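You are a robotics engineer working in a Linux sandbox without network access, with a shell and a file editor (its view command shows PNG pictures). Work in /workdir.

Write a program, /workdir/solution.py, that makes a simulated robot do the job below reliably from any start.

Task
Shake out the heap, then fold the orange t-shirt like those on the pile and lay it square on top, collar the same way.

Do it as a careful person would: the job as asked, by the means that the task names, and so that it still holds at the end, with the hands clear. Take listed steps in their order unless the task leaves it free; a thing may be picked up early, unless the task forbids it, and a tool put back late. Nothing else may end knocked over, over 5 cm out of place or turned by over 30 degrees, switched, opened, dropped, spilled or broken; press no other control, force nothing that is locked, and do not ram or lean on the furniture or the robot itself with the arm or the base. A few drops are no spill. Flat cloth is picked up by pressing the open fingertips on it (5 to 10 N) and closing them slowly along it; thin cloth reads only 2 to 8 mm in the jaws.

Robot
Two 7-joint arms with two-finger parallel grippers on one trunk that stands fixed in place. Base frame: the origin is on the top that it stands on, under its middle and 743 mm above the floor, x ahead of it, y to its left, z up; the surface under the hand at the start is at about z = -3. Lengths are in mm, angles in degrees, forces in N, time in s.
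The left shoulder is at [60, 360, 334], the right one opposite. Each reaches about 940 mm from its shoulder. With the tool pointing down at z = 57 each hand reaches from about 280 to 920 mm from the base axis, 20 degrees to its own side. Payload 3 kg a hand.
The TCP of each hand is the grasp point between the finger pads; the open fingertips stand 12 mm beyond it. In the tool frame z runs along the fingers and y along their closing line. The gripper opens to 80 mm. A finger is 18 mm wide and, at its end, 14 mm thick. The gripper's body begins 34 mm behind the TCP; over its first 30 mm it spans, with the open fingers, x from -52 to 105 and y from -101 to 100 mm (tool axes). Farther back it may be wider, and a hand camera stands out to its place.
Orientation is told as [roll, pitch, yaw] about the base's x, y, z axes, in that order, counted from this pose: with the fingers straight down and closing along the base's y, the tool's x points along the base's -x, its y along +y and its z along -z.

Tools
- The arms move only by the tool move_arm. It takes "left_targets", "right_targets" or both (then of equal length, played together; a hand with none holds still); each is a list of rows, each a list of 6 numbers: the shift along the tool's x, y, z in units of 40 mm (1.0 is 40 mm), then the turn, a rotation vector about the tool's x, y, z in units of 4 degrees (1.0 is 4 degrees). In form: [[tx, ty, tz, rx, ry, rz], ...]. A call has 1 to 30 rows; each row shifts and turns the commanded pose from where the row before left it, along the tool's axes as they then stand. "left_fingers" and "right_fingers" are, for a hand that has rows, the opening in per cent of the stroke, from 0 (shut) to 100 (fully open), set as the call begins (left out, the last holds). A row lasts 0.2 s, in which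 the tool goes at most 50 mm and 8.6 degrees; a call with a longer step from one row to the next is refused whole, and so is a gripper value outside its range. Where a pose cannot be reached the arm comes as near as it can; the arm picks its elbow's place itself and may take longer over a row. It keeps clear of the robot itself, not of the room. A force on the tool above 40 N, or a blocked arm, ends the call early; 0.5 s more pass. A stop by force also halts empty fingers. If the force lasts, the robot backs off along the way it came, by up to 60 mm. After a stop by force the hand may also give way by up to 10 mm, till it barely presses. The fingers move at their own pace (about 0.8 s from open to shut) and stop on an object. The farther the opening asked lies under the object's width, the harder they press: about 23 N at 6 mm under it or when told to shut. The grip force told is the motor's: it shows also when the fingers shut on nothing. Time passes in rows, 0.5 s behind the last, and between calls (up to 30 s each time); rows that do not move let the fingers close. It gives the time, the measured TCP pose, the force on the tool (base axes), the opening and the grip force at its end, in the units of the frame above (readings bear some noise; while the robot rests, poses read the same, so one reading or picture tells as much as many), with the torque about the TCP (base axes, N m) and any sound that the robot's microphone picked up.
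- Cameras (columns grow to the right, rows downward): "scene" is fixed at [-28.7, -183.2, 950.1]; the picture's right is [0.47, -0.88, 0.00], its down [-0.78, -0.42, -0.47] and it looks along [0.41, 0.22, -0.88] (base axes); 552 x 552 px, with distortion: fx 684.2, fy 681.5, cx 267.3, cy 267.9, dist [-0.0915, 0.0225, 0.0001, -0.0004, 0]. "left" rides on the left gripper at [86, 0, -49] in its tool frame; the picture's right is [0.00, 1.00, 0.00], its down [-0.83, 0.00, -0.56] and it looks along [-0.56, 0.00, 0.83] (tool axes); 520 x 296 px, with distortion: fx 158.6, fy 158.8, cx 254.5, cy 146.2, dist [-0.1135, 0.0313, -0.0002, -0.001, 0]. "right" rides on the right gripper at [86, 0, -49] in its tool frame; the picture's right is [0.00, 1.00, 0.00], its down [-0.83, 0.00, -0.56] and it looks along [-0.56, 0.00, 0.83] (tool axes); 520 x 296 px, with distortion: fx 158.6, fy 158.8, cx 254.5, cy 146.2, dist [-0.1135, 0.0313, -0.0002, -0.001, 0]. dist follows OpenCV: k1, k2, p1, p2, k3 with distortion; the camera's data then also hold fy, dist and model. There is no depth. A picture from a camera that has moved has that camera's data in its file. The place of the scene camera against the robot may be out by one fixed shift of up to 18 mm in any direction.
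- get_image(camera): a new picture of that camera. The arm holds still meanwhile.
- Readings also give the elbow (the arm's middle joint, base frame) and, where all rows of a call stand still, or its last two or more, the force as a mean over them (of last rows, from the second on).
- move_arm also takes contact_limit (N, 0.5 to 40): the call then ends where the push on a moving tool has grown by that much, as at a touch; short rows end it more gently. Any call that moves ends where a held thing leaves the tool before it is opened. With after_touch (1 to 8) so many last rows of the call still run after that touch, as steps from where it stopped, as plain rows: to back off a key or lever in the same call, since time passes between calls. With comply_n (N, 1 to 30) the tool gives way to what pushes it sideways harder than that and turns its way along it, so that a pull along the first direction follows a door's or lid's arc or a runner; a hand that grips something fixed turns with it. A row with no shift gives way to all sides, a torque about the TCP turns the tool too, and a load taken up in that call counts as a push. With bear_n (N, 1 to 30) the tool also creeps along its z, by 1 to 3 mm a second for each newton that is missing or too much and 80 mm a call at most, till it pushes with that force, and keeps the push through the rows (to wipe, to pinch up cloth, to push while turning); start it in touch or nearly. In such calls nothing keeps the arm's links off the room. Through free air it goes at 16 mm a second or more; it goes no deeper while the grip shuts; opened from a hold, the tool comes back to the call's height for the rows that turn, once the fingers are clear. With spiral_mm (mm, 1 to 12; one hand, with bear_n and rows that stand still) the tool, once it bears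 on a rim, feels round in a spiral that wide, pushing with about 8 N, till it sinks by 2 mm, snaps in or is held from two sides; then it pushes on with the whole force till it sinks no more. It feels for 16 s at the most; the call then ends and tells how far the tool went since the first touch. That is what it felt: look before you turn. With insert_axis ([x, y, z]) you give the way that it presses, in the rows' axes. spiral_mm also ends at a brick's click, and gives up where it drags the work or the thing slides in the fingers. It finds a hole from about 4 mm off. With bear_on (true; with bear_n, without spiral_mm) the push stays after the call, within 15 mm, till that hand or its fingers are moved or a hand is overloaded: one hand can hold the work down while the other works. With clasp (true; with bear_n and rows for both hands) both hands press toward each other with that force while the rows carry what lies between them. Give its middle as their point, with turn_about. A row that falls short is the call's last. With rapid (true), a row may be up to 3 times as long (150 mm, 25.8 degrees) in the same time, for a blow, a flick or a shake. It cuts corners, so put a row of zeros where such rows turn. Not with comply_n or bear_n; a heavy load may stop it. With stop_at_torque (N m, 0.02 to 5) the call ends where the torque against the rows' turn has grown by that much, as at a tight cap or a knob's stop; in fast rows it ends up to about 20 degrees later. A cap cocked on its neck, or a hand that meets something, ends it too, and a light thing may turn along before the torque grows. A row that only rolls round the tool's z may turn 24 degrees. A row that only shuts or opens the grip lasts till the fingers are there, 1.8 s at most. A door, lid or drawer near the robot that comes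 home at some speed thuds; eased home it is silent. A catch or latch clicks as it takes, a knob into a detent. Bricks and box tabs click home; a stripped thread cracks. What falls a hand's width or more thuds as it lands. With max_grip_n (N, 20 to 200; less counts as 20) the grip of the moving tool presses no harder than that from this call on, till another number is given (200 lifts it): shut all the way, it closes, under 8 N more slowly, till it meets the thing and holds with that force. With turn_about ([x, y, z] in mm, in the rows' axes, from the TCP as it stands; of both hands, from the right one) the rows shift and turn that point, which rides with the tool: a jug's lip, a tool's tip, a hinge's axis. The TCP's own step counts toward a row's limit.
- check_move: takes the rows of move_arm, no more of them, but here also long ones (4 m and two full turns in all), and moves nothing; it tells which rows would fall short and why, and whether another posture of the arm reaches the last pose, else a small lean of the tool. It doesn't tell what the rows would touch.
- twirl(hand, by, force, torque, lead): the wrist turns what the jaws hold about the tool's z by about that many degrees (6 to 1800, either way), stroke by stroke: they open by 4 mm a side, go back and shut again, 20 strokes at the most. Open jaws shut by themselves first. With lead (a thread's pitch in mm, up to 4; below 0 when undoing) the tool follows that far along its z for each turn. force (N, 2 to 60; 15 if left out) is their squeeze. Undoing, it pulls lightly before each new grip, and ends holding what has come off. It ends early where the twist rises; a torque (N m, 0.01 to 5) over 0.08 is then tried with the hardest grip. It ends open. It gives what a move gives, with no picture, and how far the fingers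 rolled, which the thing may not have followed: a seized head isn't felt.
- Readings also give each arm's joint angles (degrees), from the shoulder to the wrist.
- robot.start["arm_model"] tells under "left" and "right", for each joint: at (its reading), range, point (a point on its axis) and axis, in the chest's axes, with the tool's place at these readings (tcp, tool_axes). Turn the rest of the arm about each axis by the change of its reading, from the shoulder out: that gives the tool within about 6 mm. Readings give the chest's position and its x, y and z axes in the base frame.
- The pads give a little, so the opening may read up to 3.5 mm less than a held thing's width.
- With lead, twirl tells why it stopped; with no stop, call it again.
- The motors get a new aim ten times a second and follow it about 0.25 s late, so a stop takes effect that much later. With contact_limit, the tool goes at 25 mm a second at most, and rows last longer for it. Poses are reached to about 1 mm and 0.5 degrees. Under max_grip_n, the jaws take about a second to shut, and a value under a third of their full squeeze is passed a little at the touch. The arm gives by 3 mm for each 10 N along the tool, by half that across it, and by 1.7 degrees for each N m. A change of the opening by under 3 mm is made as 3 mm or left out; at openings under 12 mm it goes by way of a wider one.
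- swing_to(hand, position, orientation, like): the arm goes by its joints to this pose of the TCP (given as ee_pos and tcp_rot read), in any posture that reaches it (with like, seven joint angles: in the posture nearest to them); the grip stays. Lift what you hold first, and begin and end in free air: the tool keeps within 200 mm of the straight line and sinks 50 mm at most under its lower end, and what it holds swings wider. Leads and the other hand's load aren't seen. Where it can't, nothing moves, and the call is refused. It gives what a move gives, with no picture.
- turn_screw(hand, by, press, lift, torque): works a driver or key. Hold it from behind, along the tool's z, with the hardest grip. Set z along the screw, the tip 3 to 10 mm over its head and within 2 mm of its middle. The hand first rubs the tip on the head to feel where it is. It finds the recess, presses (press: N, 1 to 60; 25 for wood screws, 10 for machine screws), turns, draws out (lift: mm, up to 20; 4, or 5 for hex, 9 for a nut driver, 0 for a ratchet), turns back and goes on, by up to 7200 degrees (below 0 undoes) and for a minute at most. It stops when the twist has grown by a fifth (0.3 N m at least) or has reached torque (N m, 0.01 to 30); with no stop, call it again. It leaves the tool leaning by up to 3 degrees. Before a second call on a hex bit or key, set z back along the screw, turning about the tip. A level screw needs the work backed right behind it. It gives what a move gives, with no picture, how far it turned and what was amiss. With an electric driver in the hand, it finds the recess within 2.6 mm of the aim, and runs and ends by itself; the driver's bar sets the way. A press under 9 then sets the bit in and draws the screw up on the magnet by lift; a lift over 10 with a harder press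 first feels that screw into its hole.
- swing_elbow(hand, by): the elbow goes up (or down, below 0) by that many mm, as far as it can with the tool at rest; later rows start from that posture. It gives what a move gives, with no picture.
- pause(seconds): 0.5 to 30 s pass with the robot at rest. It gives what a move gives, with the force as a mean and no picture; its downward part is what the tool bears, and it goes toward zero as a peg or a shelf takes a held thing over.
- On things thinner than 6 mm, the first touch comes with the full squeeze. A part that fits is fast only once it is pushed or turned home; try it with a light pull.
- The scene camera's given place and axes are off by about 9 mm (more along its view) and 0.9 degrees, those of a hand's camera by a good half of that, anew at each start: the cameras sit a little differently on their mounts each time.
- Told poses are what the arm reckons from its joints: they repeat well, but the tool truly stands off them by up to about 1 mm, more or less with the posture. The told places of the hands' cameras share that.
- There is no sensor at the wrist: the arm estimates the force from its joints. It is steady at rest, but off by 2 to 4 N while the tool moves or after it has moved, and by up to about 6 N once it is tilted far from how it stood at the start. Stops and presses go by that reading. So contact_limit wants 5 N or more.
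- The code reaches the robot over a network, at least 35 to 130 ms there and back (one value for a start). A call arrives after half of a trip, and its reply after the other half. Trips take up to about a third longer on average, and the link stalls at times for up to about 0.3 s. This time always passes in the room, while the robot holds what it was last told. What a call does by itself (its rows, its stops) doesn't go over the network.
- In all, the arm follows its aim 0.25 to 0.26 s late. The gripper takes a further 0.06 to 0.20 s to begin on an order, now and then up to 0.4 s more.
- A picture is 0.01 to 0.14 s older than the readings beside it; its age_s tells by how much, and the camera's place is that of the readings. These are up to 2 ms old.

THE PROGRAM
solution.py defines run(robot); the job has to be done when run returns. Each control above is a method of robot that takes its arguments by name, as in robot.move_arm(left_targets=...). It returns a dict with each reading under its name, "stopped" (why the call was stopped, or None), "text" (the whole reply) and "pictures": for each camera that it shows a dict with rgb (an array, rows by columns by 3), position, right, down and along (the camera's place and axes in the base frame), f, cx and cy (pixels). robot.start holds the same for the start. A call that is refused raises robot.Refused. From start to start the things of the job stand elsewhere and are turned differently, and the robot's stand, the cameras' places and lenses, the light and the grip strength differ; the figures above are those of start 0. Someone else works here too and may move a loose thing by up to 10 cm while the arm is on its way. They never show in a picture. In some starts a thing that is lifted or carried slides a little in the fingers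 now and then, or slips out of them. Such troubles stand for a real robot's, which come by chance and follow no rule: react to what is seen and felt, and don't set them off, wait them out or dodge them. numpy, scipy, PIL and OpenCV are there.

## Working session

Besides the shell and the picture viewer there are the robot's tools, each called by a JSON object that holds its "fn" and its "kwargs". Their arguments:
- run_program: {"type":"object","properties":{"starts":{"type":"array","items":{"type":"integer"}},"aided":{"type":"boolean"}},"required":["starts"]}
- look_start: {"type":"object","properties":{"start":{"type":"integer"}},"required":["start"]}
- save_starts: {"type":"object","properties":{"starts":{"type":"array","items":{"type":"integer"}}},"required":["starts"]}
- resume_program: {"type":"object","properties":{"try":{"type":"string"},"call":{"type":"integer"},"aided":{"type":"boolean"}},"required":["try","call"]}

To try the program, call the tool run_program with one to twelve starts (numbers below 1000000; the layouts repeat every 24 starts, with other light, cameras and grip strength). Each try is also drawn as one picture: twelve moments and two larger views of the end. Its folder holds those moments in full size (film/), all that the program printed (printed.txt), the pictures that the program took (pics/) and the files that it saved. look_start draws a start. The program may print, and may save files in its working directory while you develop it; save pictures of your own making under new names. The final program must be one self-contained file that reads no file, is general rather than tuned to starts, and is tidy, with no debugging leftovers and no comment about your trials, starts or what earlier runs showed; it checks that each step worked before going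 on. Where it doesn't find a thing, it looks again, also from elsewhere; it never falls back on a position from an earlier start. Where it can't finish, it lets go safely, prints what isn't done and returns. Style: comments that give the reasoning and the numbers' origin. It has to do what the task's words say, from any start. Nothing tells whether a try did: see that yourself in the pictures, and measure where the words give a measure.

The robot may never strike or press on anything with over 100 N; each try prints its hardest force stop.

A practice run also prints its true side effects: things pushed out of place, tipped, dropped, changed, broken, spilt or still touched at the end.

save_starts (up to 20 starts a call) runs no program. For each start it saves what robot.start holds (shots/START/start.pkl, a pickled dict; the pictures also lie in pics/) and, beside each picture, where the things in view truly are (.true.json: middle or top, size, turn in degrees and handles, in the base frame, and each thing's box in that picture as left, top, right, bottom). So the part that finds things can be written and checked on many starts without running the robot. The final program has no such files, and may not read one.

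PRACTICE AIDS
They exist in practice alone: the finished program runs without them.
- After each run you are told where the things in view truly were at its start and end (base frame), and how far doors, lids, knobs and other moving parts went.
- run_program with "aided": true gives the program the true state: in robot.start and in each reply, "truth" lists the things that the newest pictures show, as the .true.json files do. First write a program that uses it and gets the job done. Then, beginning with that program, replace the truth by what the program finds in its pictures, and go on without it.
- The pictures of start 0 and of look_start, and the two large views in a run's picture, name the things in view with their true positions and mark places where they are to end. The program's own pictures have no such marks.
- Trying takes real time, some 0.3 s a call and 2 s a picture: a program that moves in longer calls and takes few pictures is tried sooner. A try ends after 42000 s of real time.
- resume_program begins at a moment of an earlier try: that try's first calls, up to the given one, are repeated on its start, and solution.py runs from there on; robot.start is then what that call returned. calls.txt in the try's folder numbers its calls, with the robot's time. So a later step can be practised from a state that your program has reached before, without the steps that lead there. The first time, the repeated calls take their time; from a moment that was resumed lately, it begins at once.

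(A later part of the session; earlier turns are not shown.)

View /workdir/view/a.jpg

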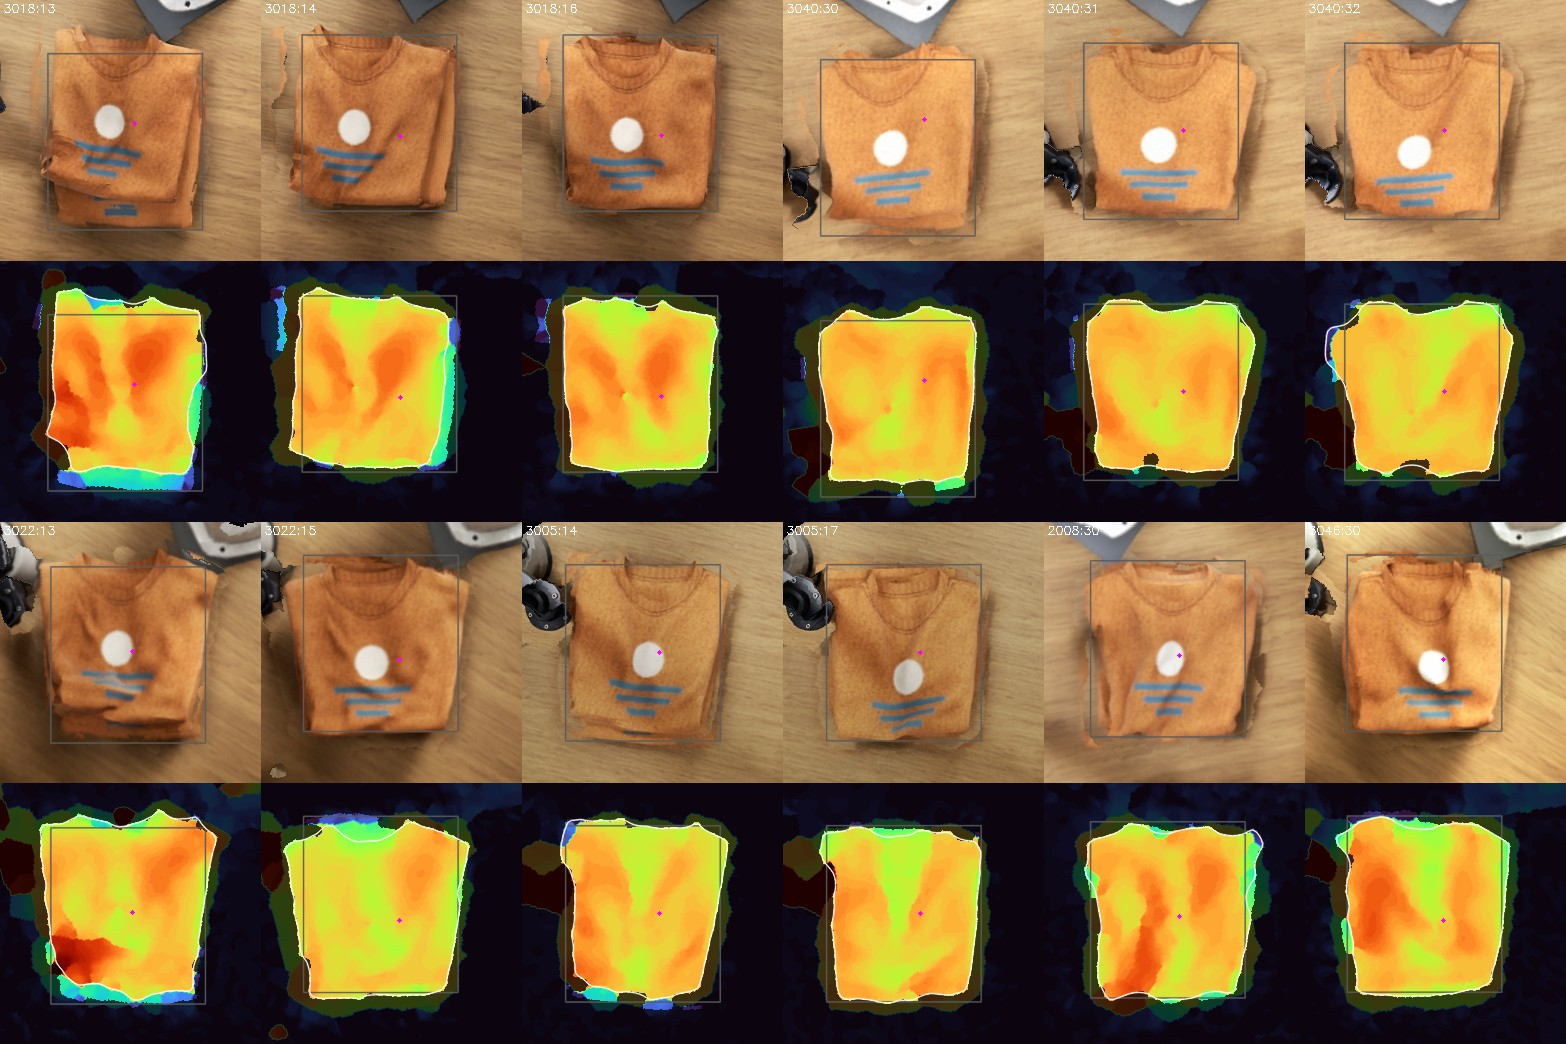

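```bash
cd /workdir; sed -n '/^class Grid/,$p' src/10_base.py; sed -n '/^class View/,/^def find_table/p' src/30_vision.py; sed -n '/^def find_pile/,$p' src/30_vision.py
```

```text
class Grid:
    """A square top-down map; rows run along the base's x, columns along its y."""

    def __init__(self, centre, reach, cell):
        self.cell = cell
        self.corner = np.asarray(centre, float) - reach
        self.shape = (int(2 * reach / cell) + 1,) * 2
        self.xy = self.corner + cell * np.moveaxis(np.indices(self.shape), 0, -1)

    def index(self, xy):
        return (np.asarray(xy, float) - self.corner) / self.cell

    def sample(self, values, xy):
        where = np.moveaxis(self.index(np.atleast_2d(xy)), -1, 0)
        return ndimage.map_coordinates(values, where, order=1, mode="nearest", output=float)

    def fill(self, *polygons):
        mask = np.zeros(self.shape, np.uint8)
        for polygon in polygons:
            cv2.fillPoly(mask, [np.int32(self.index(polygon)[:, ::-1] * 16)], 1, shift=4)
        return mask > 0

    def depth_in(self, mask):
        """Distance to the mask's edge: positive inside it, negative outside."""
        inside, outside = (cv2.distanceTransform(np.uint8(m), cv2.DIST_L2, 5).clip(0, 9999) for m in (mask, ~mask))
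        return np.where(mask, inside - 0.5, 0.5 - outside) * self.cell

    def outline(self, mask):
        rings = cv2.findContours(np.uint8(mask), cv2.RETR_EXTERNAL, cv2.CHAIN_APPROX_NONE)[0]
        return self.corner + self.cell * max(rings, key=cv2.contourArea)[:, 0, ::-1]


def largest_part(mask):
    labels, count = ndimage.label(mask)
    return labels == 1 + np.bincount(labels.ravel())[1:].argmax() if count else mask


def opened(mask, size):
    """The mask without what is thinner than size cells."""
    disc = cv2.getStructuringElement(cv2.MORPH_ELLIPSE, (size, size))
    return cv2.morphologyEx(np.uint8(mask), cv2.MORPH_OPEN, disc) > 0


class View:
    """One picture of a hand camera, to be read at places in the base frame."""

    def __init__(self, picture, camera):
        self.picture, self.camera = picture, camera
        self.axes = np.array([picture[k] for k in ("right", "down", "along")], float)
        self.position = picture["position"] + camera.shift @ self.axes
        rgb = smoothed(picture)
        rgb[camera.blind] = np.nan
        red, green, blue = np.moveaxis(rgb, -1, 0)
        # Where red clips, it is guessed from green and blue, by a line through bright cloth, wood and white.
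        trust = np.interp(red, (246, 253), (1, 0.1))
        red += (1 - trust) * np.maximum(green + 1.2 * (green - blue) - 25 - red, 0)
        redness = (red - green) / np.interp(green, *WOOD_CURVE)
        # Hue tells cloth from wood less clearly than redness does, but sheen doesn't change it.
        hue = (red - green) / np.maximum(red - blue + 12, 25) + 0.0012 * np.maximum(green, 90)
        # The grain is the fine pattern of cloth and wood, equally strong all over the picture.
        grain = np.log(smoothed(picture)[..., 1] + 20)
        grain -= cv2.GaussianBlur(grain, (0, 0), 3)
        grain = np.where(camera.blind, np.nan, grain / np.sqrt(cv2.GaussianBlur(grain ** 2, (0, 0), 3) + 1e-5))
        self.layers = {
            "green": green, "redness": redness, "hue": hue, "trust": trust, "grain": grain,
            # 1 on cloth, 0 on the table, about -0.5 on the floor, -1.3 on grey, less on blue
            "orange": (redness / camera.table_colour - 1) / (CLOTH_OVER_TABLE - 1),
        }

    def learn_wood(self, xy, z, bare):
        """Measure colours against this picture's own bare table, at each brightness."""
        bare = bare & (self.on_plane("orange", xy, z) > -0.6)
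        levels = np.int32(self.on_plane("green", xy, z)[bare] / 8)
        known = np.flatnonzero(np.bincount(levels) > 30)
        if len(known):
            wood = {name: np.interp(self.layers["green"], 8 * known + 4,
                                    ndimage.median(self.on_plane(name, xy, z)[bare], levels, known))
                    for name in ("redness", "hue")}
            # Flat cloth is 0.55 redder than wood, and 0.11 farther in hue.
            redness, hue, trust = (self.layers[name] for name in ("redness", "hue", "trust"))
            self.layers["orange"] = ((redness / wood["redness"] - 1) / 0.55
                                     + trust * np.maximum(hue - wood["hue"], -0.11) / 0.11) / (1 + trust)

    def on_plane(self, layer, xy, z):
        """A layer's values at these places and heights; NaN where they aren't seen."""
        picture = self.picture
        ray = (xy - self.position[:2]) @ self.axes[:, :2].T + np.multiply.outer(z - self.position[2], self.axes[:, 2])
        depth = np.maximum(ray[..., 2], 1)
        x, y = ray[..., 0] / depth, ray[..., 1] / depth
        k1, k2, p1, p2, k3 = picture["dist"]
        r2 = x * x + y * y
        bulge = 1 + r2 * (k1 + r2 * (k2 + r2 * k3))
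        column = (x * bulge + 2 * p1 * x * y + p2 * (r2 + 2 * x * x)) * picture["f"] + picture["cx"]
        row = (y * bulge + p1 * (r2 + 2 * y * y) + 2 * p2 * x * y) * picture["fy"] + picture["cy"]
        column, row = (np.float32(np.clip(v, -9, 9999)) for v in (column, row))
        return cv2.remap(np.float32(self.layers[layer]), column, row, cv2.INTER_LINEAR,
                         borderMode=cv2.BORDER_CONSTANT, borderValue=np.nan)


def fused(views, xy, z):
    """How orange these places are by all views together; NaN where none shows them."""
    orange, trust = (np.array([view.on_plane(layer, xy, z) for view in views]) for layer in ("orange", "trust"))
    weight = np.nansum(trust * np.isfinite(orange), 0)
    return np.nansum(trust * np.clip(orange, -1, 0.8), 0) / np.where(weight > 0, weight, np.nan)


def mean_seen(maps, unseen=0.0):
    """The mean of several maps over those that show each place."""
    count = np.isfinite(maps).sum(0)
    return np.where(count, np.nansum(maps, 0) / np.maximum(count, 1), unseen)


def best_match(grid, values, pattern, reach, angles):
    """The frame in which pattern(local places) agrees best with a map, and how well."""
    patch = Grid((0, 0), grid.cell * round(reach / grid.cell), grid.cell)
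    found = []
    for angle in angles:
        kernel = np.float32(pattern(Frame((0, 0), angle).to_local(patch.xy)))
        score = cv2.filter2D(np.float32(values), -1, kernel, borderType=cv2.BORDER_CONSTANT)
        best = np.unravel_index(score.argmax(), score.shape)
        found.append((Frame(grid.xy[best], angle), score[best]))
    return max(found, key=lambda match: match[1])


def depth_in_box(local, size):
    return (np.asarray(size) / 2 - np.abs(local)).min(-1)


# ---------------------------------------------------------------- table and pile

TABLE_SIZE = (1200, 800)          # measured in top-down maps


def find_table(views):
def find_pile(views, table, table_z):
    """The top shirt of the pile, roughly: a cloth rectangle that bears the print."""
    grid = Grid(table.origin, 760, 6)
    allowed = depth_in_box(table.to_local(grid.xy), TABLE_SIZE) > -20
    maps = np.array([view.on_plane("orange", grid.xy, table_z + PILE_HEIGHT) for view in views])
    for layer in maps:
        cloth = ndimage.binary_fill_holes(ndimage.binary_closing(layer > 0.45, iterations=2))
        layer[(layer < -0.6) & ~cloth] = np.nan       # grey that is not the print: the robot
    orange = np.where(allowed, mean_seen(np.clip(maps, -1, 1)), 0)

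    def pile(local):
        depth = depth_in_box(local, PILE_SIZE) - 8
        inside, outside = (depth > 0) & (depth < 35), (depth < 0) & (depth > -35)
        return inside / inside.sum() - 0.5 * outside / outside.sum() + 0.6 * print_pattern(local)

    return best_match(grid, orange, pile, 210, range(0, 360, 10))[0]
```

```bash
cd /workdir; cat > /tmp/e2.py <<'E'
import sys; sys.path.insert(0,'/workdir/dev')
from ed import *
sub(R,'''def find_packet(''','''def hidden(views, grid, z, cloth):
    """The low places that lie behind the cloth's top in every view, and so only seem to be cloth."""
    top = np.median([0, *z[cloth]]) - 12          # about the height of its rim
    high = grid.depth_in(cloth & (z > top - 8))
    behind = [np.isnan(view.on_plane("orange", grid.xy, z)) | (grid.sample(
        high, grid.xy + (view.position[:2] - grid.xy) * ((top - z) / (view.position[2] - z))[..., None]) > -4)
        for view in views]
    return np.all(behind, 0) & (high < 0)


def find_packet(''')
sub(R,'''    cloth = ndimage.binary_fill_holes(~opened(~opened((orange > 0.45) & ~wood, 3), 7))
''','''    cloth = opened((orange > 0.45) & ~wood, 3)
    cloth = ndimage.binary_fill_holes(~opened(~cloth | hidden(views, grid, z, cloth), 7))
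''')
E
python3 /tmp/e2.py; bash dev/build.sh dev/hook.py dev/h2.py; S=260 N=2 C=6 python3 dev/t37.py 049 3018:14 3018:16 3018:43 3040:14 3040:32 3022:14 3005:14 3005:35 2008:30 3046:43 3038:34 3017:12; python3 - <<'E'
import sys; sys.path.insert(0,'/workdir/dev')
from show import *
for a in ('3018/look16','3040/look32','2008/look30','3005/look14'):
    d=loadlook(f'runs/049_start{a}.pkl'); print(a,[(*np.int32(d['pile'].to_local(v.position[:2])).tolist(),int(v.position[2])) for v in d['V']])
E
```

```text
3018/look16 [(-5, -1, 273), (-89, -1, 274), (-88, -96, 273), (-3, -95, 273), (80, -95, 274), (78, 0, 274), (-91, 93, 274)]
3040/look32 [(2, 0, 275), (-76, -36, 276), (-36, -122, 275), (40, -87, 276), (117, -53, 275), (79, 32, 275), (-114, 50, 276)]
2008/look30 [(-7, 0, 264), (-91, 7, 264), (-99, -86, 264), (-15, -94, 264), (77, -6, 263), (86, 87, 264)]
3005/look14 [(0, -6, 267), (-65, -58, 266), (-5, -132, 266), (60, -81, 266), (127, -28, 266), (68, 46, 266), (-56, 68, 266), (-122, 15, 265)]
```

View /workdir/view/a.jpg

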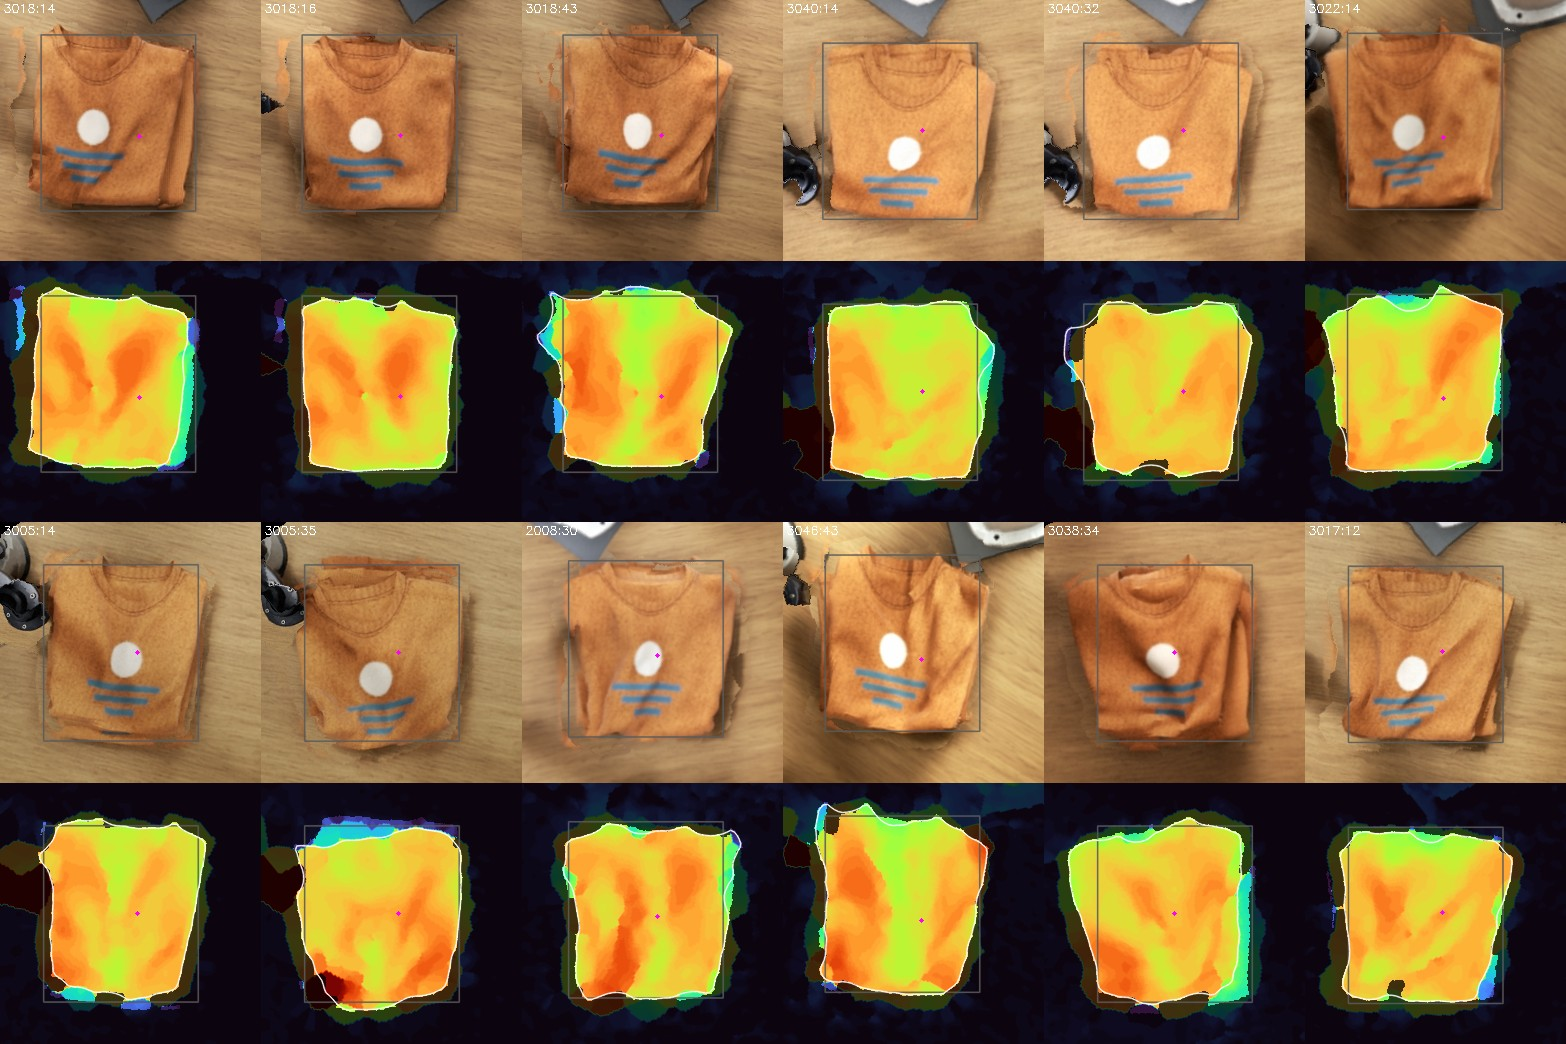

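```bash
cd /workdir; cat > /tmp/e3.py <<'E'
import sys; sys.path.insert(0,'/workdir/dev')
from ed import *
between(R,'def hidden(','def find_packet(','''def from_above(views, xy, z):
    """How orange these places are, each by the view from most nearly over it."""
    maps = np.array([view.on_plane("orange", xy, z) for view in views])
    aside = np.where(np.isnan(maps), np.inf, [norm(xy - view.position[:2]) for view in views])
    return np.take_along_axis(maps, aside.argmin(0)[None], 0)[0]


''')
between(R,"    wood = np.any([opened(","    bare = wood &",'''    maps = [view.on_plane("orange", grid.xy, z - 5) for view in views]
    # Table that lies hidden behind the cloth seems orange too, but not at the height of the rim beside it.
    rim = ndimage.maximum_filter(np.where(opened(orange > 0.45, 13), z, table_z), 33) - 15
    maps.append(from_above(views, grid.xy, np.maximum(rim, z - 5)))
    wood = np.any([opened(abs(each + 0.2) < 0.55, 3) for each in maps], 0)
    cloth = ndimage.binary_fill_holes(~opened(~opened((orange > 0.45) & ~wood, 3), 7))
''')
E
python3 /tmp/e3.py; bash dev/build.sh dev/hook.py dev/h2.py; S=260 N=2 C=6 python3 dev/t37.py 049 3018:14 3018:16 3018:43 3040:14 3040:32 3022:14 3005:14 3005:35 2008:30 3046:43 3038:33 3017:12
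```

```text
(no output)
```

View /workdir/view/a.jpg

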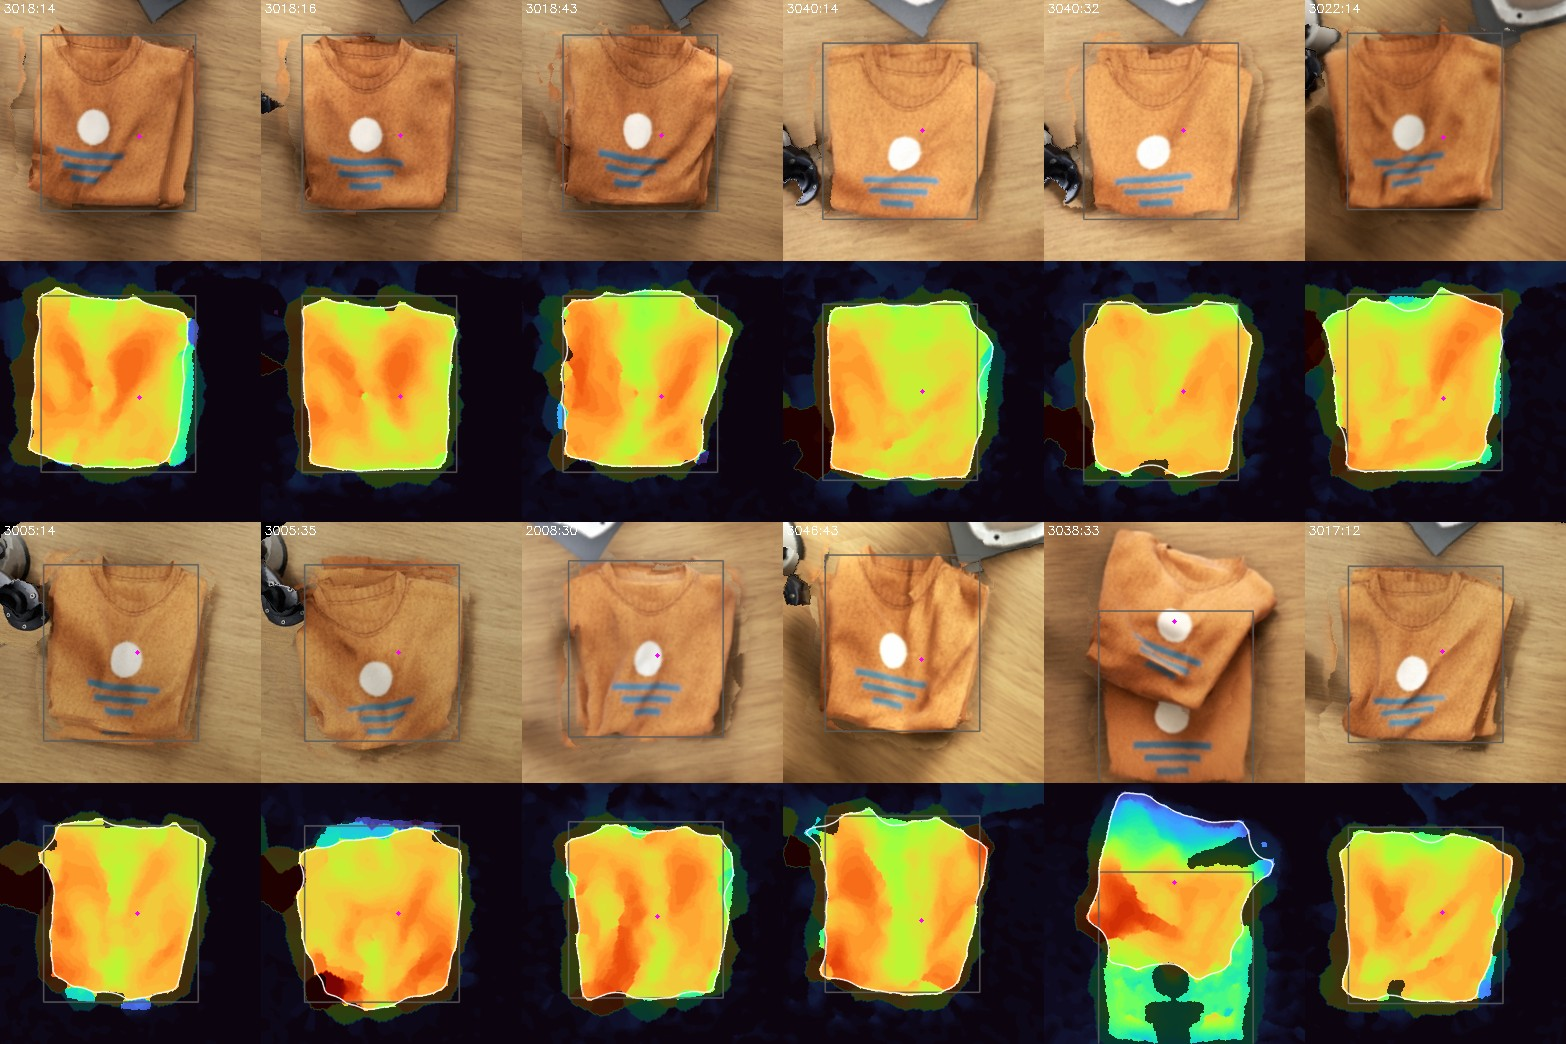

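```bash
cd /workdir; cat > /tmp/e4.py <<'E'
import sys; sys.path.insert(0,'/workdir/dev')
from ed import *
sub(R,'''    on_pile = grid.depth_in(grid.fill(pile.to_base(PILE_OUTLINE)))
''','''    on_pile, along = grid.depth_in(grid.fill(pile.to_base(PILE_OUTLINE))), pile.to_local(grid.xy)[..., 0]
''')
sub(R,"np.interp(pile.to_local(grid.xy)[..., 0], (-120","np.interp(along, (-120")
sub(R,"(pile.to_local(grid.xy)[..., 0] > 40)","(along > 40)")
sub(R,"# Table that lies hidden behind the cloth seems orange too, but not at the height of the rim beside it.","# Table that is hidden beside the pile seems orange too, but not at the height of the rim next to it.")
sub(R,"np.maximum(rim, z - 5)))","np.maximum(rim * (along < PILE_SIZE[0] / 2), z - 5)))")
sub(R,"~opened(~largest_part(packet), 25))","~opened(~largest_part(opened(packet, 5)), 25))")
E
python3 /tmp/e4.py; bash dev/build.sh dev/hook.py dev/h2.py; cat > dev/t63.py <<'E'
# re-measure all scans, cache them
import sys,time,warnings; sys.path.insert(0,'/workdir/dev')
from show import *
from multiprocessing import Pool
def jobs():
    for d in sorted(glob.glob(f'runs/{sys.argv[1]}_start*')):
        n=0; acts=[]; eas={}
        for l in open(d+'/log.txt'):
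            w=l.split()
            if len(w)<3: continue
            if w[1]=='LOOK': n=int(w[2])
            if w[1]=='FLAT': acts=[('new',)]
            if w[1]=='eased':
                m=re.search(r'eased (-?\d+) \[([^\]]*)\]',l)
                if m and m[2].strip(): eas[m[1]]=[float(v) for v in m[2].split()[-3:]]
            if w[1]=='READY': rd=w[2]
            if w[2]=='carry>bear': acts.append(('carry',eas.get(rd),int(rd)))
            if w[1]=='FAIL': acts.append(('fail',))
            m=re.search(r'[lr]:\[([^\]]*)\].* w([\d.]+)',l)
            if m:
                at=[float(v) for v in m[1].split(',')]
                if w[2]=='press>touch': touch=at
                if w[2] in('drag>pull','stack>pull'): acts.append((w[2].split('>')[0],touch,at,float(m[2])))
            if w[1]=='EXT':
                yield d,n,[float(v) for v in re.search(r'frame \[([^\]]*)\]',l)[1].split()],acts; acts=[]
def one(a):
    dd,n,f,acts=a; d=loadlook(f'{dd}/look{n:02d}.pkl'); P=d['pile']; g=P.moved(f[:2],f[2])
    c=find_packet(d['V'],d['table'],d['z'],P,g.origin)[0]
    top=d['z']+np.median(c.height[c.mask]); front=find_print(d['V'],top,Frame(c.middle,g.angle),40)
    p=packet_frame(c,(front or g).angle); fl=42*(depth_in_box(P.to_local(c.edge),PILE_SIZE).max()>-15); x=faults(c,p,front,fl)
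    return dict(run=dd[5:].replace('_start',':'),n=n,acts=acts,edge=P.to_local(c.edge),frame=np.append(*P.offset_of(p)),front=front and np.append(*P.offset_of(front)),x=np.array(list(x.values())),size=np.ptp(p.to_local(c.edge),axis=0),mis=misplacement(p,P),pile=P.place,truth=d['truth'])
r=Pool(2).map(one,list(jobs()))
pickle.dump(r,open(sys.argv[2],'wb'))
E
time OMP_NUM_THREADS=1 python3 dev/t63.py '04[6789]' /tmp/scans.pkl
cat > dev/t64.py <<'E'
import pickle,sys,numpy as np,itertools
sys.path.insert(0,'/workdir/dev')
from sol import Frame
R=pickle.load(open(sys.argv[1],'rb'))
for run,g in itertools.groupby(R,lambda r:r['run']):
    g=list(g); out=[]
    if g[0]['pile'][0]>0 and len(sys.argv)<3: continue
    for r in g:
        P=Frame.at(r['pile'])
        for a in r['acts']:
            if a[0]=='new' and out: out.append('\n   #')
            if a[0]=='carry': out.append('C'+','.join('%.0f'%v for v in a[1] or []))
            if a[0] in('drag','stack'):
                s,e=P.to_local(np.array([a[1][:2],a[2][:2]])); out.append(f"{'DT'[a[0]=='stack']}@{s[1]:.0f}({e[0]-s[0]:.0f},{e[1]-s[1]:.0f})")
        e=np.array([r['edge'].max(0),-r['edge'].min(0)])-(122,107); f=r['frame']; x=r['x']
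        ok=x.max()<=0 and max(abs(e).max(),r['mis'])<=23
        if r['mis']<250: out.append(f"[{f[0]:.0f},{f[1]:.0f},{f[2]:.0f}]L{e[0,1]:.0f}R{e[1,1]:.0f}"+(' OK' if ok else f" x{x.max():.0f}/{x.argmax()}" if x.max()>0 else ''))
    print(run,' '.join(out))
E
python3 dev/t64.py /tmp/scans.pkl
```

```text
046:303 C118,-50,39 [114,8,-13]L21R-3 D@32(-112,-31) [7,4,-4]L-0R3 OK
046:306 C36,-50,48 [25,-12,-6]L-13R18 T@-69(-24,-4) [10,-18,-5]L-21R19 x10/4 T@49(-17,21) [-7,-6,-10]L8R19 T@-61(6,-12) [-4,-7,-5]L0R10 OK
046:310 C36,-50,68 [28,-13,-13]L3R47 x23/0 D@72(-39,-12) [9,-9,-1]L7R40 x23/0 D@73(-1,7) [4,-4,-0]L15R37 x29/0 T@-76(-10,-1) [-0,-6,-3]L11R39 x27/0
046:318 C146,-50,55 [139,6,-18]L21R9 x8/4 D@38(-137,-38) [8,13,-1]L34R8 x17/0 T@-59(6,-12) [8,8,-1]L33R13 x22/0 D@-71(-0,-8) [1,4,2]L31R16 x23/0 D@-80(2,0) [4,2,2]L24R18 x18/0
046:323 C26,2,54 [28,-6,-0]L0R5 
   # C44,14,48 [34,-18,-6]L-19R23 D@75(-41,3) [11,-4,4]L9R5 x0/4 T@-76(-14,1) [5,-10,2]L-3R16 x10/4
046:328 C4,-0,56 [11,-6,-4]L-14R-4 x6/2 T@64(-10,7) [-1,1,-1]L-7R-3 x5/3
046:431 C31,12,48 [31,-13,-2]L-10R18 T@-85(-17,0) [17,-16,-3]L-10R22 T@-88(-3,-0) [15,-17,-2]L-2R23 x5/1 T@57(-14,15) [7,-15,-2]L-6R21 OK
047:1006 C39,-50,68 [33,-6,-10]L-7R13 D@72(-37,-11) [10,5,3]L12R-4 OK D@-41(-6,1) [0,0,0]L6R-0 OK D@-20(7,-1) [4,0,1]L4R1 OK D@-22(3,1) [-2,-0,1]L-1R-1 OK
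047:1022 C138,-50,36 C123,-49,39 [116,-17,-26]L9R31 x8/2 D@50(-128,-30) [4,14,4]L24R-15 T@-54(3,-17) [2,10,1]L21R-7 x1/1
047:310 C17,-50,64 [18,-6,-10]L-3R25 x2/1 T@73(-23,-1) [4,3,1]L12R7 OK
047:318 C136,-31,60 [121,6,-12]L25R6 x14/4 D@29(-116,-29) [14,15,0]L22R-11 x18/4 T@-52(-5,-20) [10,7,0]L18R-5 x24/4 T@-72(-6,0) [10,4,-1]L13R3 x14/4 T@-72(-5,-1) [11,1,0]L6R9 x14/4 
   # C170,-28,68 [145,4,-7]L3R1 x14/4 D@21(-138,-22) [16,3,-4]L2R1 T@70(-19,1) [0,10,3]L13R-12 OK
047:328 C4,-0,41 [19,-8,-5]L-13R5 x14/4 T@70(-22,-0) [10,-2,3]L6R3 x14/4 T@-61(4,-10) [3,-7,1]L6R10 x3/1 D@51(4,10) [-4,-2,1]L1R-0 x14/4
048:2003 C45,-10,49 [41,-7,-4]L-8R12 x1/1 D@22(-36,-2) [11,-3,-3]L-2R10 OK
048:2006 C141,-50,22 [126,-7,-24]L19R35 D@36(-130,-37) [13,12,-1]L20R-7 OK T@87(-15,2) [6,18,3]L36R-11 x1/0 T@-59(2,-11) [-1,14,3]L32R-9 x0/0 
   # C115,-50,41 [100,-15,-22]L8R48 x4/1 D@45(-111,-24) [6,9,1]L16R-1 OK T@-56(-7,-14) [-2,4,0]L13R6 OK
048:2007 C108,-17,57 [97,-0,-10]L-2R1 x0/1 D@17(-92,-18) [13,5,2]L3R-9 OK
048:2008 C0,-0,54 [23,-21,1]L4R34 x20/1 
   # C0,-0,54 [13,-22,-5]L-19R26 x6/2 T@54(-19,16) [3,-19,-4]L-14R30 
   # C5,-1,57 [24,-21,-8]L-13R36 x2/2 D@81(-36,-0) [5,-14,-1]L-2R33 x7/0 
   # C0,-0,58 [6,-22,-4]L-14R38 x3/1 T@61(-4,9) [2,-18,-4]L-8R38 x6/0 
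   # C0,-0,44 [16,-16,3]L-20R11 x2/2 T@59(-19,12) [10,-6,8]L3R10 T@-80(-10,1) [2,-6,7]L-1R10 OK T@59(7,14) [-1,-5,4]L-0R11 OK
048:2009 C31,-50,68 [29,-13,-15]L-6R29 D@50(-37,-10) [4,-5,-1]L-4R14 OK
048:2010 C36,-38,52 [25,-3,-6]L-6R9 x2/1 [43,-5,-10]L-2R8 D@35(-40,-15) [17,1,-3]L-3R-5 OK T@-63(-8,-8) [10,-6,-7]L-3R9 OK T@65(-6,6) [4,-1,-3]L-4R5 OK
049:2008 C0,0,57 [3,-5,-2]L2R9 x9/3 T@67(-8,4) [-1,-4,1]L11R9 x14/4 
   # C0,0,53 [12,-9,-1]L-0R13 OK T@74(-5,-0) [3,-7,0]L4R15 x1/1
049:3005 C102,-29,52 [86,8,0]L12R-4 x1/4 D@8(-80,-8) [16,-1,-4]L4R10 x6/1 T@72(-15,1) [9,3,-2]L6R3 OK T@-62(1,-10) [10,-1,-0]L6R4 OK D@20(-2,-1) [5,-1,-0]L7R0 x3/1 
   # C115,-7,65 [109,-1,-5]L12R5 x24/2 D@13(-105,-12) [2,-0,1]L6R3 x12/2 T@43(5,30) [-5,10,-4]L17R1 x16/4 T@-51(5,-21) [-8,3,-1]L13R5 x6/4
049:3011 C80,14,34 [40,-3,-4]L-9R-0 x14/4 T@-60(-23,-13) [22,-15,-4]L-19R23 T@-78(-7,1) [20,-16,-6]L-18R25 T@60(-29,12) [-1,-9,-4]L-8R20 x14/4 
   # C36,16,68 C88,50,68 [92,-20,4]L13R41 x30/0
049:3014 C126,-50,28 [120,-6,-23]L15R13 D@37(-123,-36) [5,11,3]L19R-9 OK T@-65(-6,-6) [-0,8,0]L14R-1 OK
049:3015 C120,-47,38 [117,4,-14]L20R10 D@30(-115,-30) [7,10,0]L13R-8 OK
049:3016 C37,-25,65 [28,3,-2]L4R-2 T@87(-34,-1) [14,12,7]L24R-9 T@-67(-18,-3) [-1,6,5]L17R-6 OK
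049:3017 C24,-25,53 [22,-9,-3]L-1R24 x4/1 T@48(-14,23) [4,5,-4]L11R12 OK T@-52(4,-19) [-6,-4,-2]L7R19 x2/0 
   # C32,-2,68 [37,-10,-8]L-6R15 x14/4 T@76(-46,-2) [13,-5,6]L12R13 x9/4 T@-85(-15,2) [-1,-8,4]L5R16 x3/4 D@-12(6,11) [-6,-6,2]L2R13 x6/4
049:3018 C42,-50,45 [36,3,-6]L2R-3 T@61(-21,9) [9,13,-4]L16R-10 OK T@-48(2,-23) [6,6,-1]L2R-6 OK T@-61(5,-10) [5,2,0]L-0R-2 OK 
   # C52,-50,58 [47,-6,-15]L8R23 D@37(-42,-17) [11,1,-7]L2R20
049:3022 C25,-50,68 [27,3,-4]L15R14 x6/2 T@67(-24,4) [4,13,3]L33R-0 x9/0 T@-60(-6,-12) [-5,5,2]L26R12 x15/0 
   # C108,40,62 [109,-10,10]L-14R21 x14/4 D@-26(-101,25) [9,-9,5]L-7R7 x14/4 T@39(5,34) [1,3,1]L2R2 x14/4
049:3038 C120,-50,39 [103,7,-10]L16R-12 x6/4 D@22(-100,-22) [15,1,-7]L6R0 T@95(-29,-1) [3,10,-1]L11R-8 x2/3 
   # C122,-50,40 [112,-3,-19]L14R27 x0/1 D@35(-112,-34) [7,20,6]L40R-14 x3/0 T@-61(-23,-8) [2,12,3]L26R-3 T@-55(5,-16) [-4,5,6]L15R-1 OK
049:3040 C20,34,43 [21,-8,3]L9R11 x1/1 T@-78(-18,1) [9,-16,1]L-8R20 x14/4 T@58(-6,15) [6,-10,-2]L-7R20 OK 
   # C19,50,62 [23,0,2]L2R1 T@-72(-16,-0) [16,-11,-2]L-5R23 OK T@67(-6,5) [13,-6,-2]L-0R18 OK
049:3046 C24,-50,68 C46,-50,68 [38,1,-11]L5R6 x4/2 D@47(-37,-27) [10,1,-3]L5R0 x3/0 T@68(-9,3) [5,3,1]L2R-1 OK T@-63(-12,-8) [-1,-4,0]L0R9 OK 
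   # C75,-50,68 [75,6,-10]L18R-0 x3/1 D@23(-68,-22) [3,4,-7]L6R9 x2/1
real	2m36.715s
user	4m53.162s
sys	0m1.988s
```

```bash
cd /workdir; cat > dev/t65.py <<'E'
import sys; sys.path.insert(0,'/workdir/dev')
from show import *
import sol; sol.log=sol.why=lambda *a:None
R=pickle.load(open('/tmp/scans.pkl','rb')); rows=[]
def oldframe(r):
    k=0
    for l in open('runs/'+r['run'].replace(':','_start')+'/log.txt'):
        w=l.split()
        if len(w)>2 and w[1]=='LOOK': k=int(w[2])
        if len(w)>2 and w[1]=='EXT' and k==r['n']: return [float(v) for v in re.search(r'frame \[([^\]]*)\]',l)[1].split()]
sol.pull_plans=lambda room,path,h,first,cost:[(-cost,path)]
class Rm: pass
for a,b in zip(R,R[1:]):
    acts=[x for x in b['acts'] if x[0]!='fail']
    if a['run']!=b['run'] or len(acts)!=1 or acts[0][0] not in('drag','stack'): continue
    P=Frame.at(a['pile']); s,e=P.to_local(np.array([acts[0][1][:2],acts[0][2][:2]]))
    if norm(e-s)<14: continue
    if acts[0][0]=='drag':
        d=pickle.load(open('runs/'+a['run'].replace(':','_start')+f"/look{a['n']:02d}.pkl",'rb')); room=Room(Frame(*d['table']),P)
        f=oldframe(a); pl=drag_plans(room,P.moved(f[:2],f[2]))
        if not pl: continue
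        path=min((P.to_local(p[1]) for p in pl),key=lambda p:abs(p[-1,1]-e[1]))
    else: path=s+(5,0)+np.outer(np.linspace(0,1,9),e-s-(5,0))
    f0=Frame.at(a['frame']); end=np.append(*P.offset_of(Frame.at(b['pile']).moved(b['frame'][:2],b['frame'][2])))
    pr=[]
    for sp in (97,70,45,0):
        sol.SPREAD=sp; pr.append(dragged(f0,f0.to_local(path[0]),path)[-1].place)
    sol.SPREAD=97
    bow=(path[4]-(path[0]+path[-1])/2)@left_of(path[-1]-path[0])/norm(path[-1]-path[0])**2
    rows.append((acts[0][0],norm(e-s),np.array(pr)-end))
    if acts[0][0]=='drag': print(a['run'],np.int32(a['frame'].round()),'grip',np.int32(path[[0,-1],1]),'bow %.2f'%bow,'->',np.int32(end.round()),'pred',[np.int32(p.round()).tolist() for p in pr[:3]])
for name,sel in (('long',lambda r:r[0]=='drag' and 60<r[1]<200),('table',lambda r:r[1]>200),('short',lambda r:r[0]=='drag' and r[1]<=60),('tug',lambda r:r[0]=='stack')):
    E=np.array([r[2] for r in rows if sel(r)]); print(name,len(E),'mean',E.mean(0).round(1).tolist(),'\n   rms',np.sqrt((E**2).mean(0)).round(1).tolist())
E
python3 dev/t65.py
```

```text
046:303 [114   8 -13] grip [30  0] bow 0.03 -> [ 7  4 -4] pred [[0, 0, -1], [0, 4, 2], [-1, 8, 4]]
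046:310 [ 28 -13 -13] grip [70 60] bow -0.00 -> [ 9 -9 -1] pred [[-4, -6, -3], [-1, -2, -1], [1, 2, 1]]
046:318 [139   6 -18] grip [37  0] bow 0.00 -> [ 8 13 -1] pred [[0, 0, -1], [0, 6, 2], [0, 10, 5]]
046:323 [ 34 -18  -6] grip [74 80] bow 0.00 -> [11 -4  4] pred [[1, 0, 1], [2, 2, 2], [4, 4, 3]]
047:1006 [ 33  -6 -10] grip [70 60] bow -0.00 -> [10  5  3] pred [[2, 0, -1], [4, 4, 1], [5, 7, 3]]
047:1011 [ -6 -22 -14] grip [85 80] bow 0.00 -> [-21  -5  -3] pred [[-31, -14, -2], [-27, -10, 0], [-23, -7, 2]]
047:1022 [116 -17 -26] grip [48 20] bow -0.15 -> [ 4 14  4] pred [[2, 0, 0], [3, 11, 6], [3, 20, 11]]
047:318 [121   6 -12] grip [29  0] bow 0.00 -> [14 15  0] pred [[2, 0, 0], [2, 5, 3], [1, 8, 5]]
047:318 [145   4  -7] grip [19  0] bow 0.03 -> [16  3 -4] pred [[0, 0, 2], [0, 2, 3], [0, 4, 4]]
048:2003 [41 -7 -4] grip [21 20] bow -0.00 -> [11 -3 -3] pred [[0, -3, -1], [1, -1, 0], [1, 0, 1]]
048:2006 [126  -7 -24] grip [34  0] bow -0.27 -> [13 12 -1] pred [[0, 0, -1], [-1, 10, 5], [-2, 20, 10]]
048:2006 [100 -15 -22] grip [44 19] bow -0.21 -> [6 9 1] pred [[1, 0, 0], [2, 9, 5], [3, 18, 9]]
048:2007 [ 97   0 -10] grip [16  0] bow -0.21 -> [13  5  2] pred [[0, 0, -1], [0, 5, 2], [0, 9, 4]]
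048:2008 [ 24 -21  -8] grip [79 80] bow 0.00 -> [  5 -14  -1] pred [[-5, -7, 1], [-3, -4, 2], [-1, -2, 3]]
048:2009 [ 29 -13 -15] grip [48 40] bow 0.00 -> [ 4 -5 -1] pred [[-5, -8, -6], [-4, -4, -4], [-2, -1, -3]]
048:2010 [ 43  -5 -10] grip [33 20] bow 0.00 -> [17  1 -3] pred [[1, -4, -2], [2, -1, -1], [3, 2, 1]]
049:3005 [86  8  0] grip [7 0] bow 0.27 -> [16 -1 -4] pred [[0, 1, 0], [0, 0, 0], [0, -2, -1]]
049:3005 [109  -1  -5] grip [12  0] bow -0.09 -> [2 0 1] pred [[0, -1, 2], [0, 2, 3], [0, 5, 5]]
049:3014 [120  -6 -23] grip [35  0] bow -0.30 -> [ 5 11  3] pred [[1, 0, 0], [0, 10, 5], [-1, 20, 10]]
049:3015 [117   4 -14] grip [29  0] bow -0.06 -> [ 7 10  0] pred [[0, 0, 0], [0, 6, 3], [0, 10, 5]]
049:3018 [ 47  -6 -15] grip [36 20] bow 0.00 -> [11  1 -7] pred [[4, -6, -7], [5, -2, -5], [5, 2, -3]]
049:3022 [109 -10  10] grip [-25   0] bow -0.09 -> [ 9 -9  5] pred [[3, -1, 2], [3, -3, 0], [3, -5, -1]]
049:3038 [103   7 -10] grip [22  0] bow 0.06 -> [15  1 -7] pred [[0, 0, -2], [0, 3, 0], [0, 5, 1]]
049:3038 [112  -3 -19] grip [32  0] bow -0.27 -> [ 7 20  6] pred [[0, 0, 1], [0, 9, 5], [-1, 17, 10]]
049:3046 [ 38   1 -11] grip [44 19] bow -0.00 -> [10  1 -3] pred [[2, -4, 0], [3, 1, 2], [3, 6, 5]]
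049:3046 [ 75   6 -10] grip [22  0] bow 0.09 -> [ 3  4 -7] pred [[2, -1, -2], [2, 2, -1], [2, 4, 1]]
long 16 mean [[-8.5, -7.1, 0.3], [-8.5, -2.0, 3.0], [-8.8, 2.5, 5.4], [-9.3, 6.5, 7.5]] 
   rms [[9.8, 9.9, 3.4], [9.9, 4.7, 4.2], [10.2, 5.0, 6.5], [10.7, 9.1, 8.9]]
table 0 mean nan 
   rms nan
short 10 mean [[-9.9, -1.6, -0.8], [-8.3, 1.7, 1.0], [-6.9, 4.7, 2.7], [-5.7, 7.5, 4.2]] 
   rms [[10.2, 5.1, 2.8], [8.6, 4.8, 3.0], [7.5, 6.3, 4.0], [6.8, 8.6, 5.3]]
tug 36 mean [[-6.5, 1.2, -0.5], [-6.3, 1.4, -0.3], [-6.2, 1.7, -0.1], [-6.1, 2.0, 0.1]] 
   rms [[8.1, 5.6, 2.6], [7.6, 5.7, 2.9], [7.4, 6.2, 3.4], [7.3, 6.9, 3.9]]/workdir/dev/t65.py:33: RuntimeWarning: Mean of empty slice.
  E=np.array([r[2] for r in rows if sel(r)]); print(name,len(E),'mean',E.mean(0).round(1).tolist(),'\n   rms',np.sqrt((E**2).mean(0)).round(1).tolist())
numpy/_core/_methods.py:144: RuntimeWarning: invalid value encountered in scalar divide
  ret = ret.dtype.type(ret / rcount)
```

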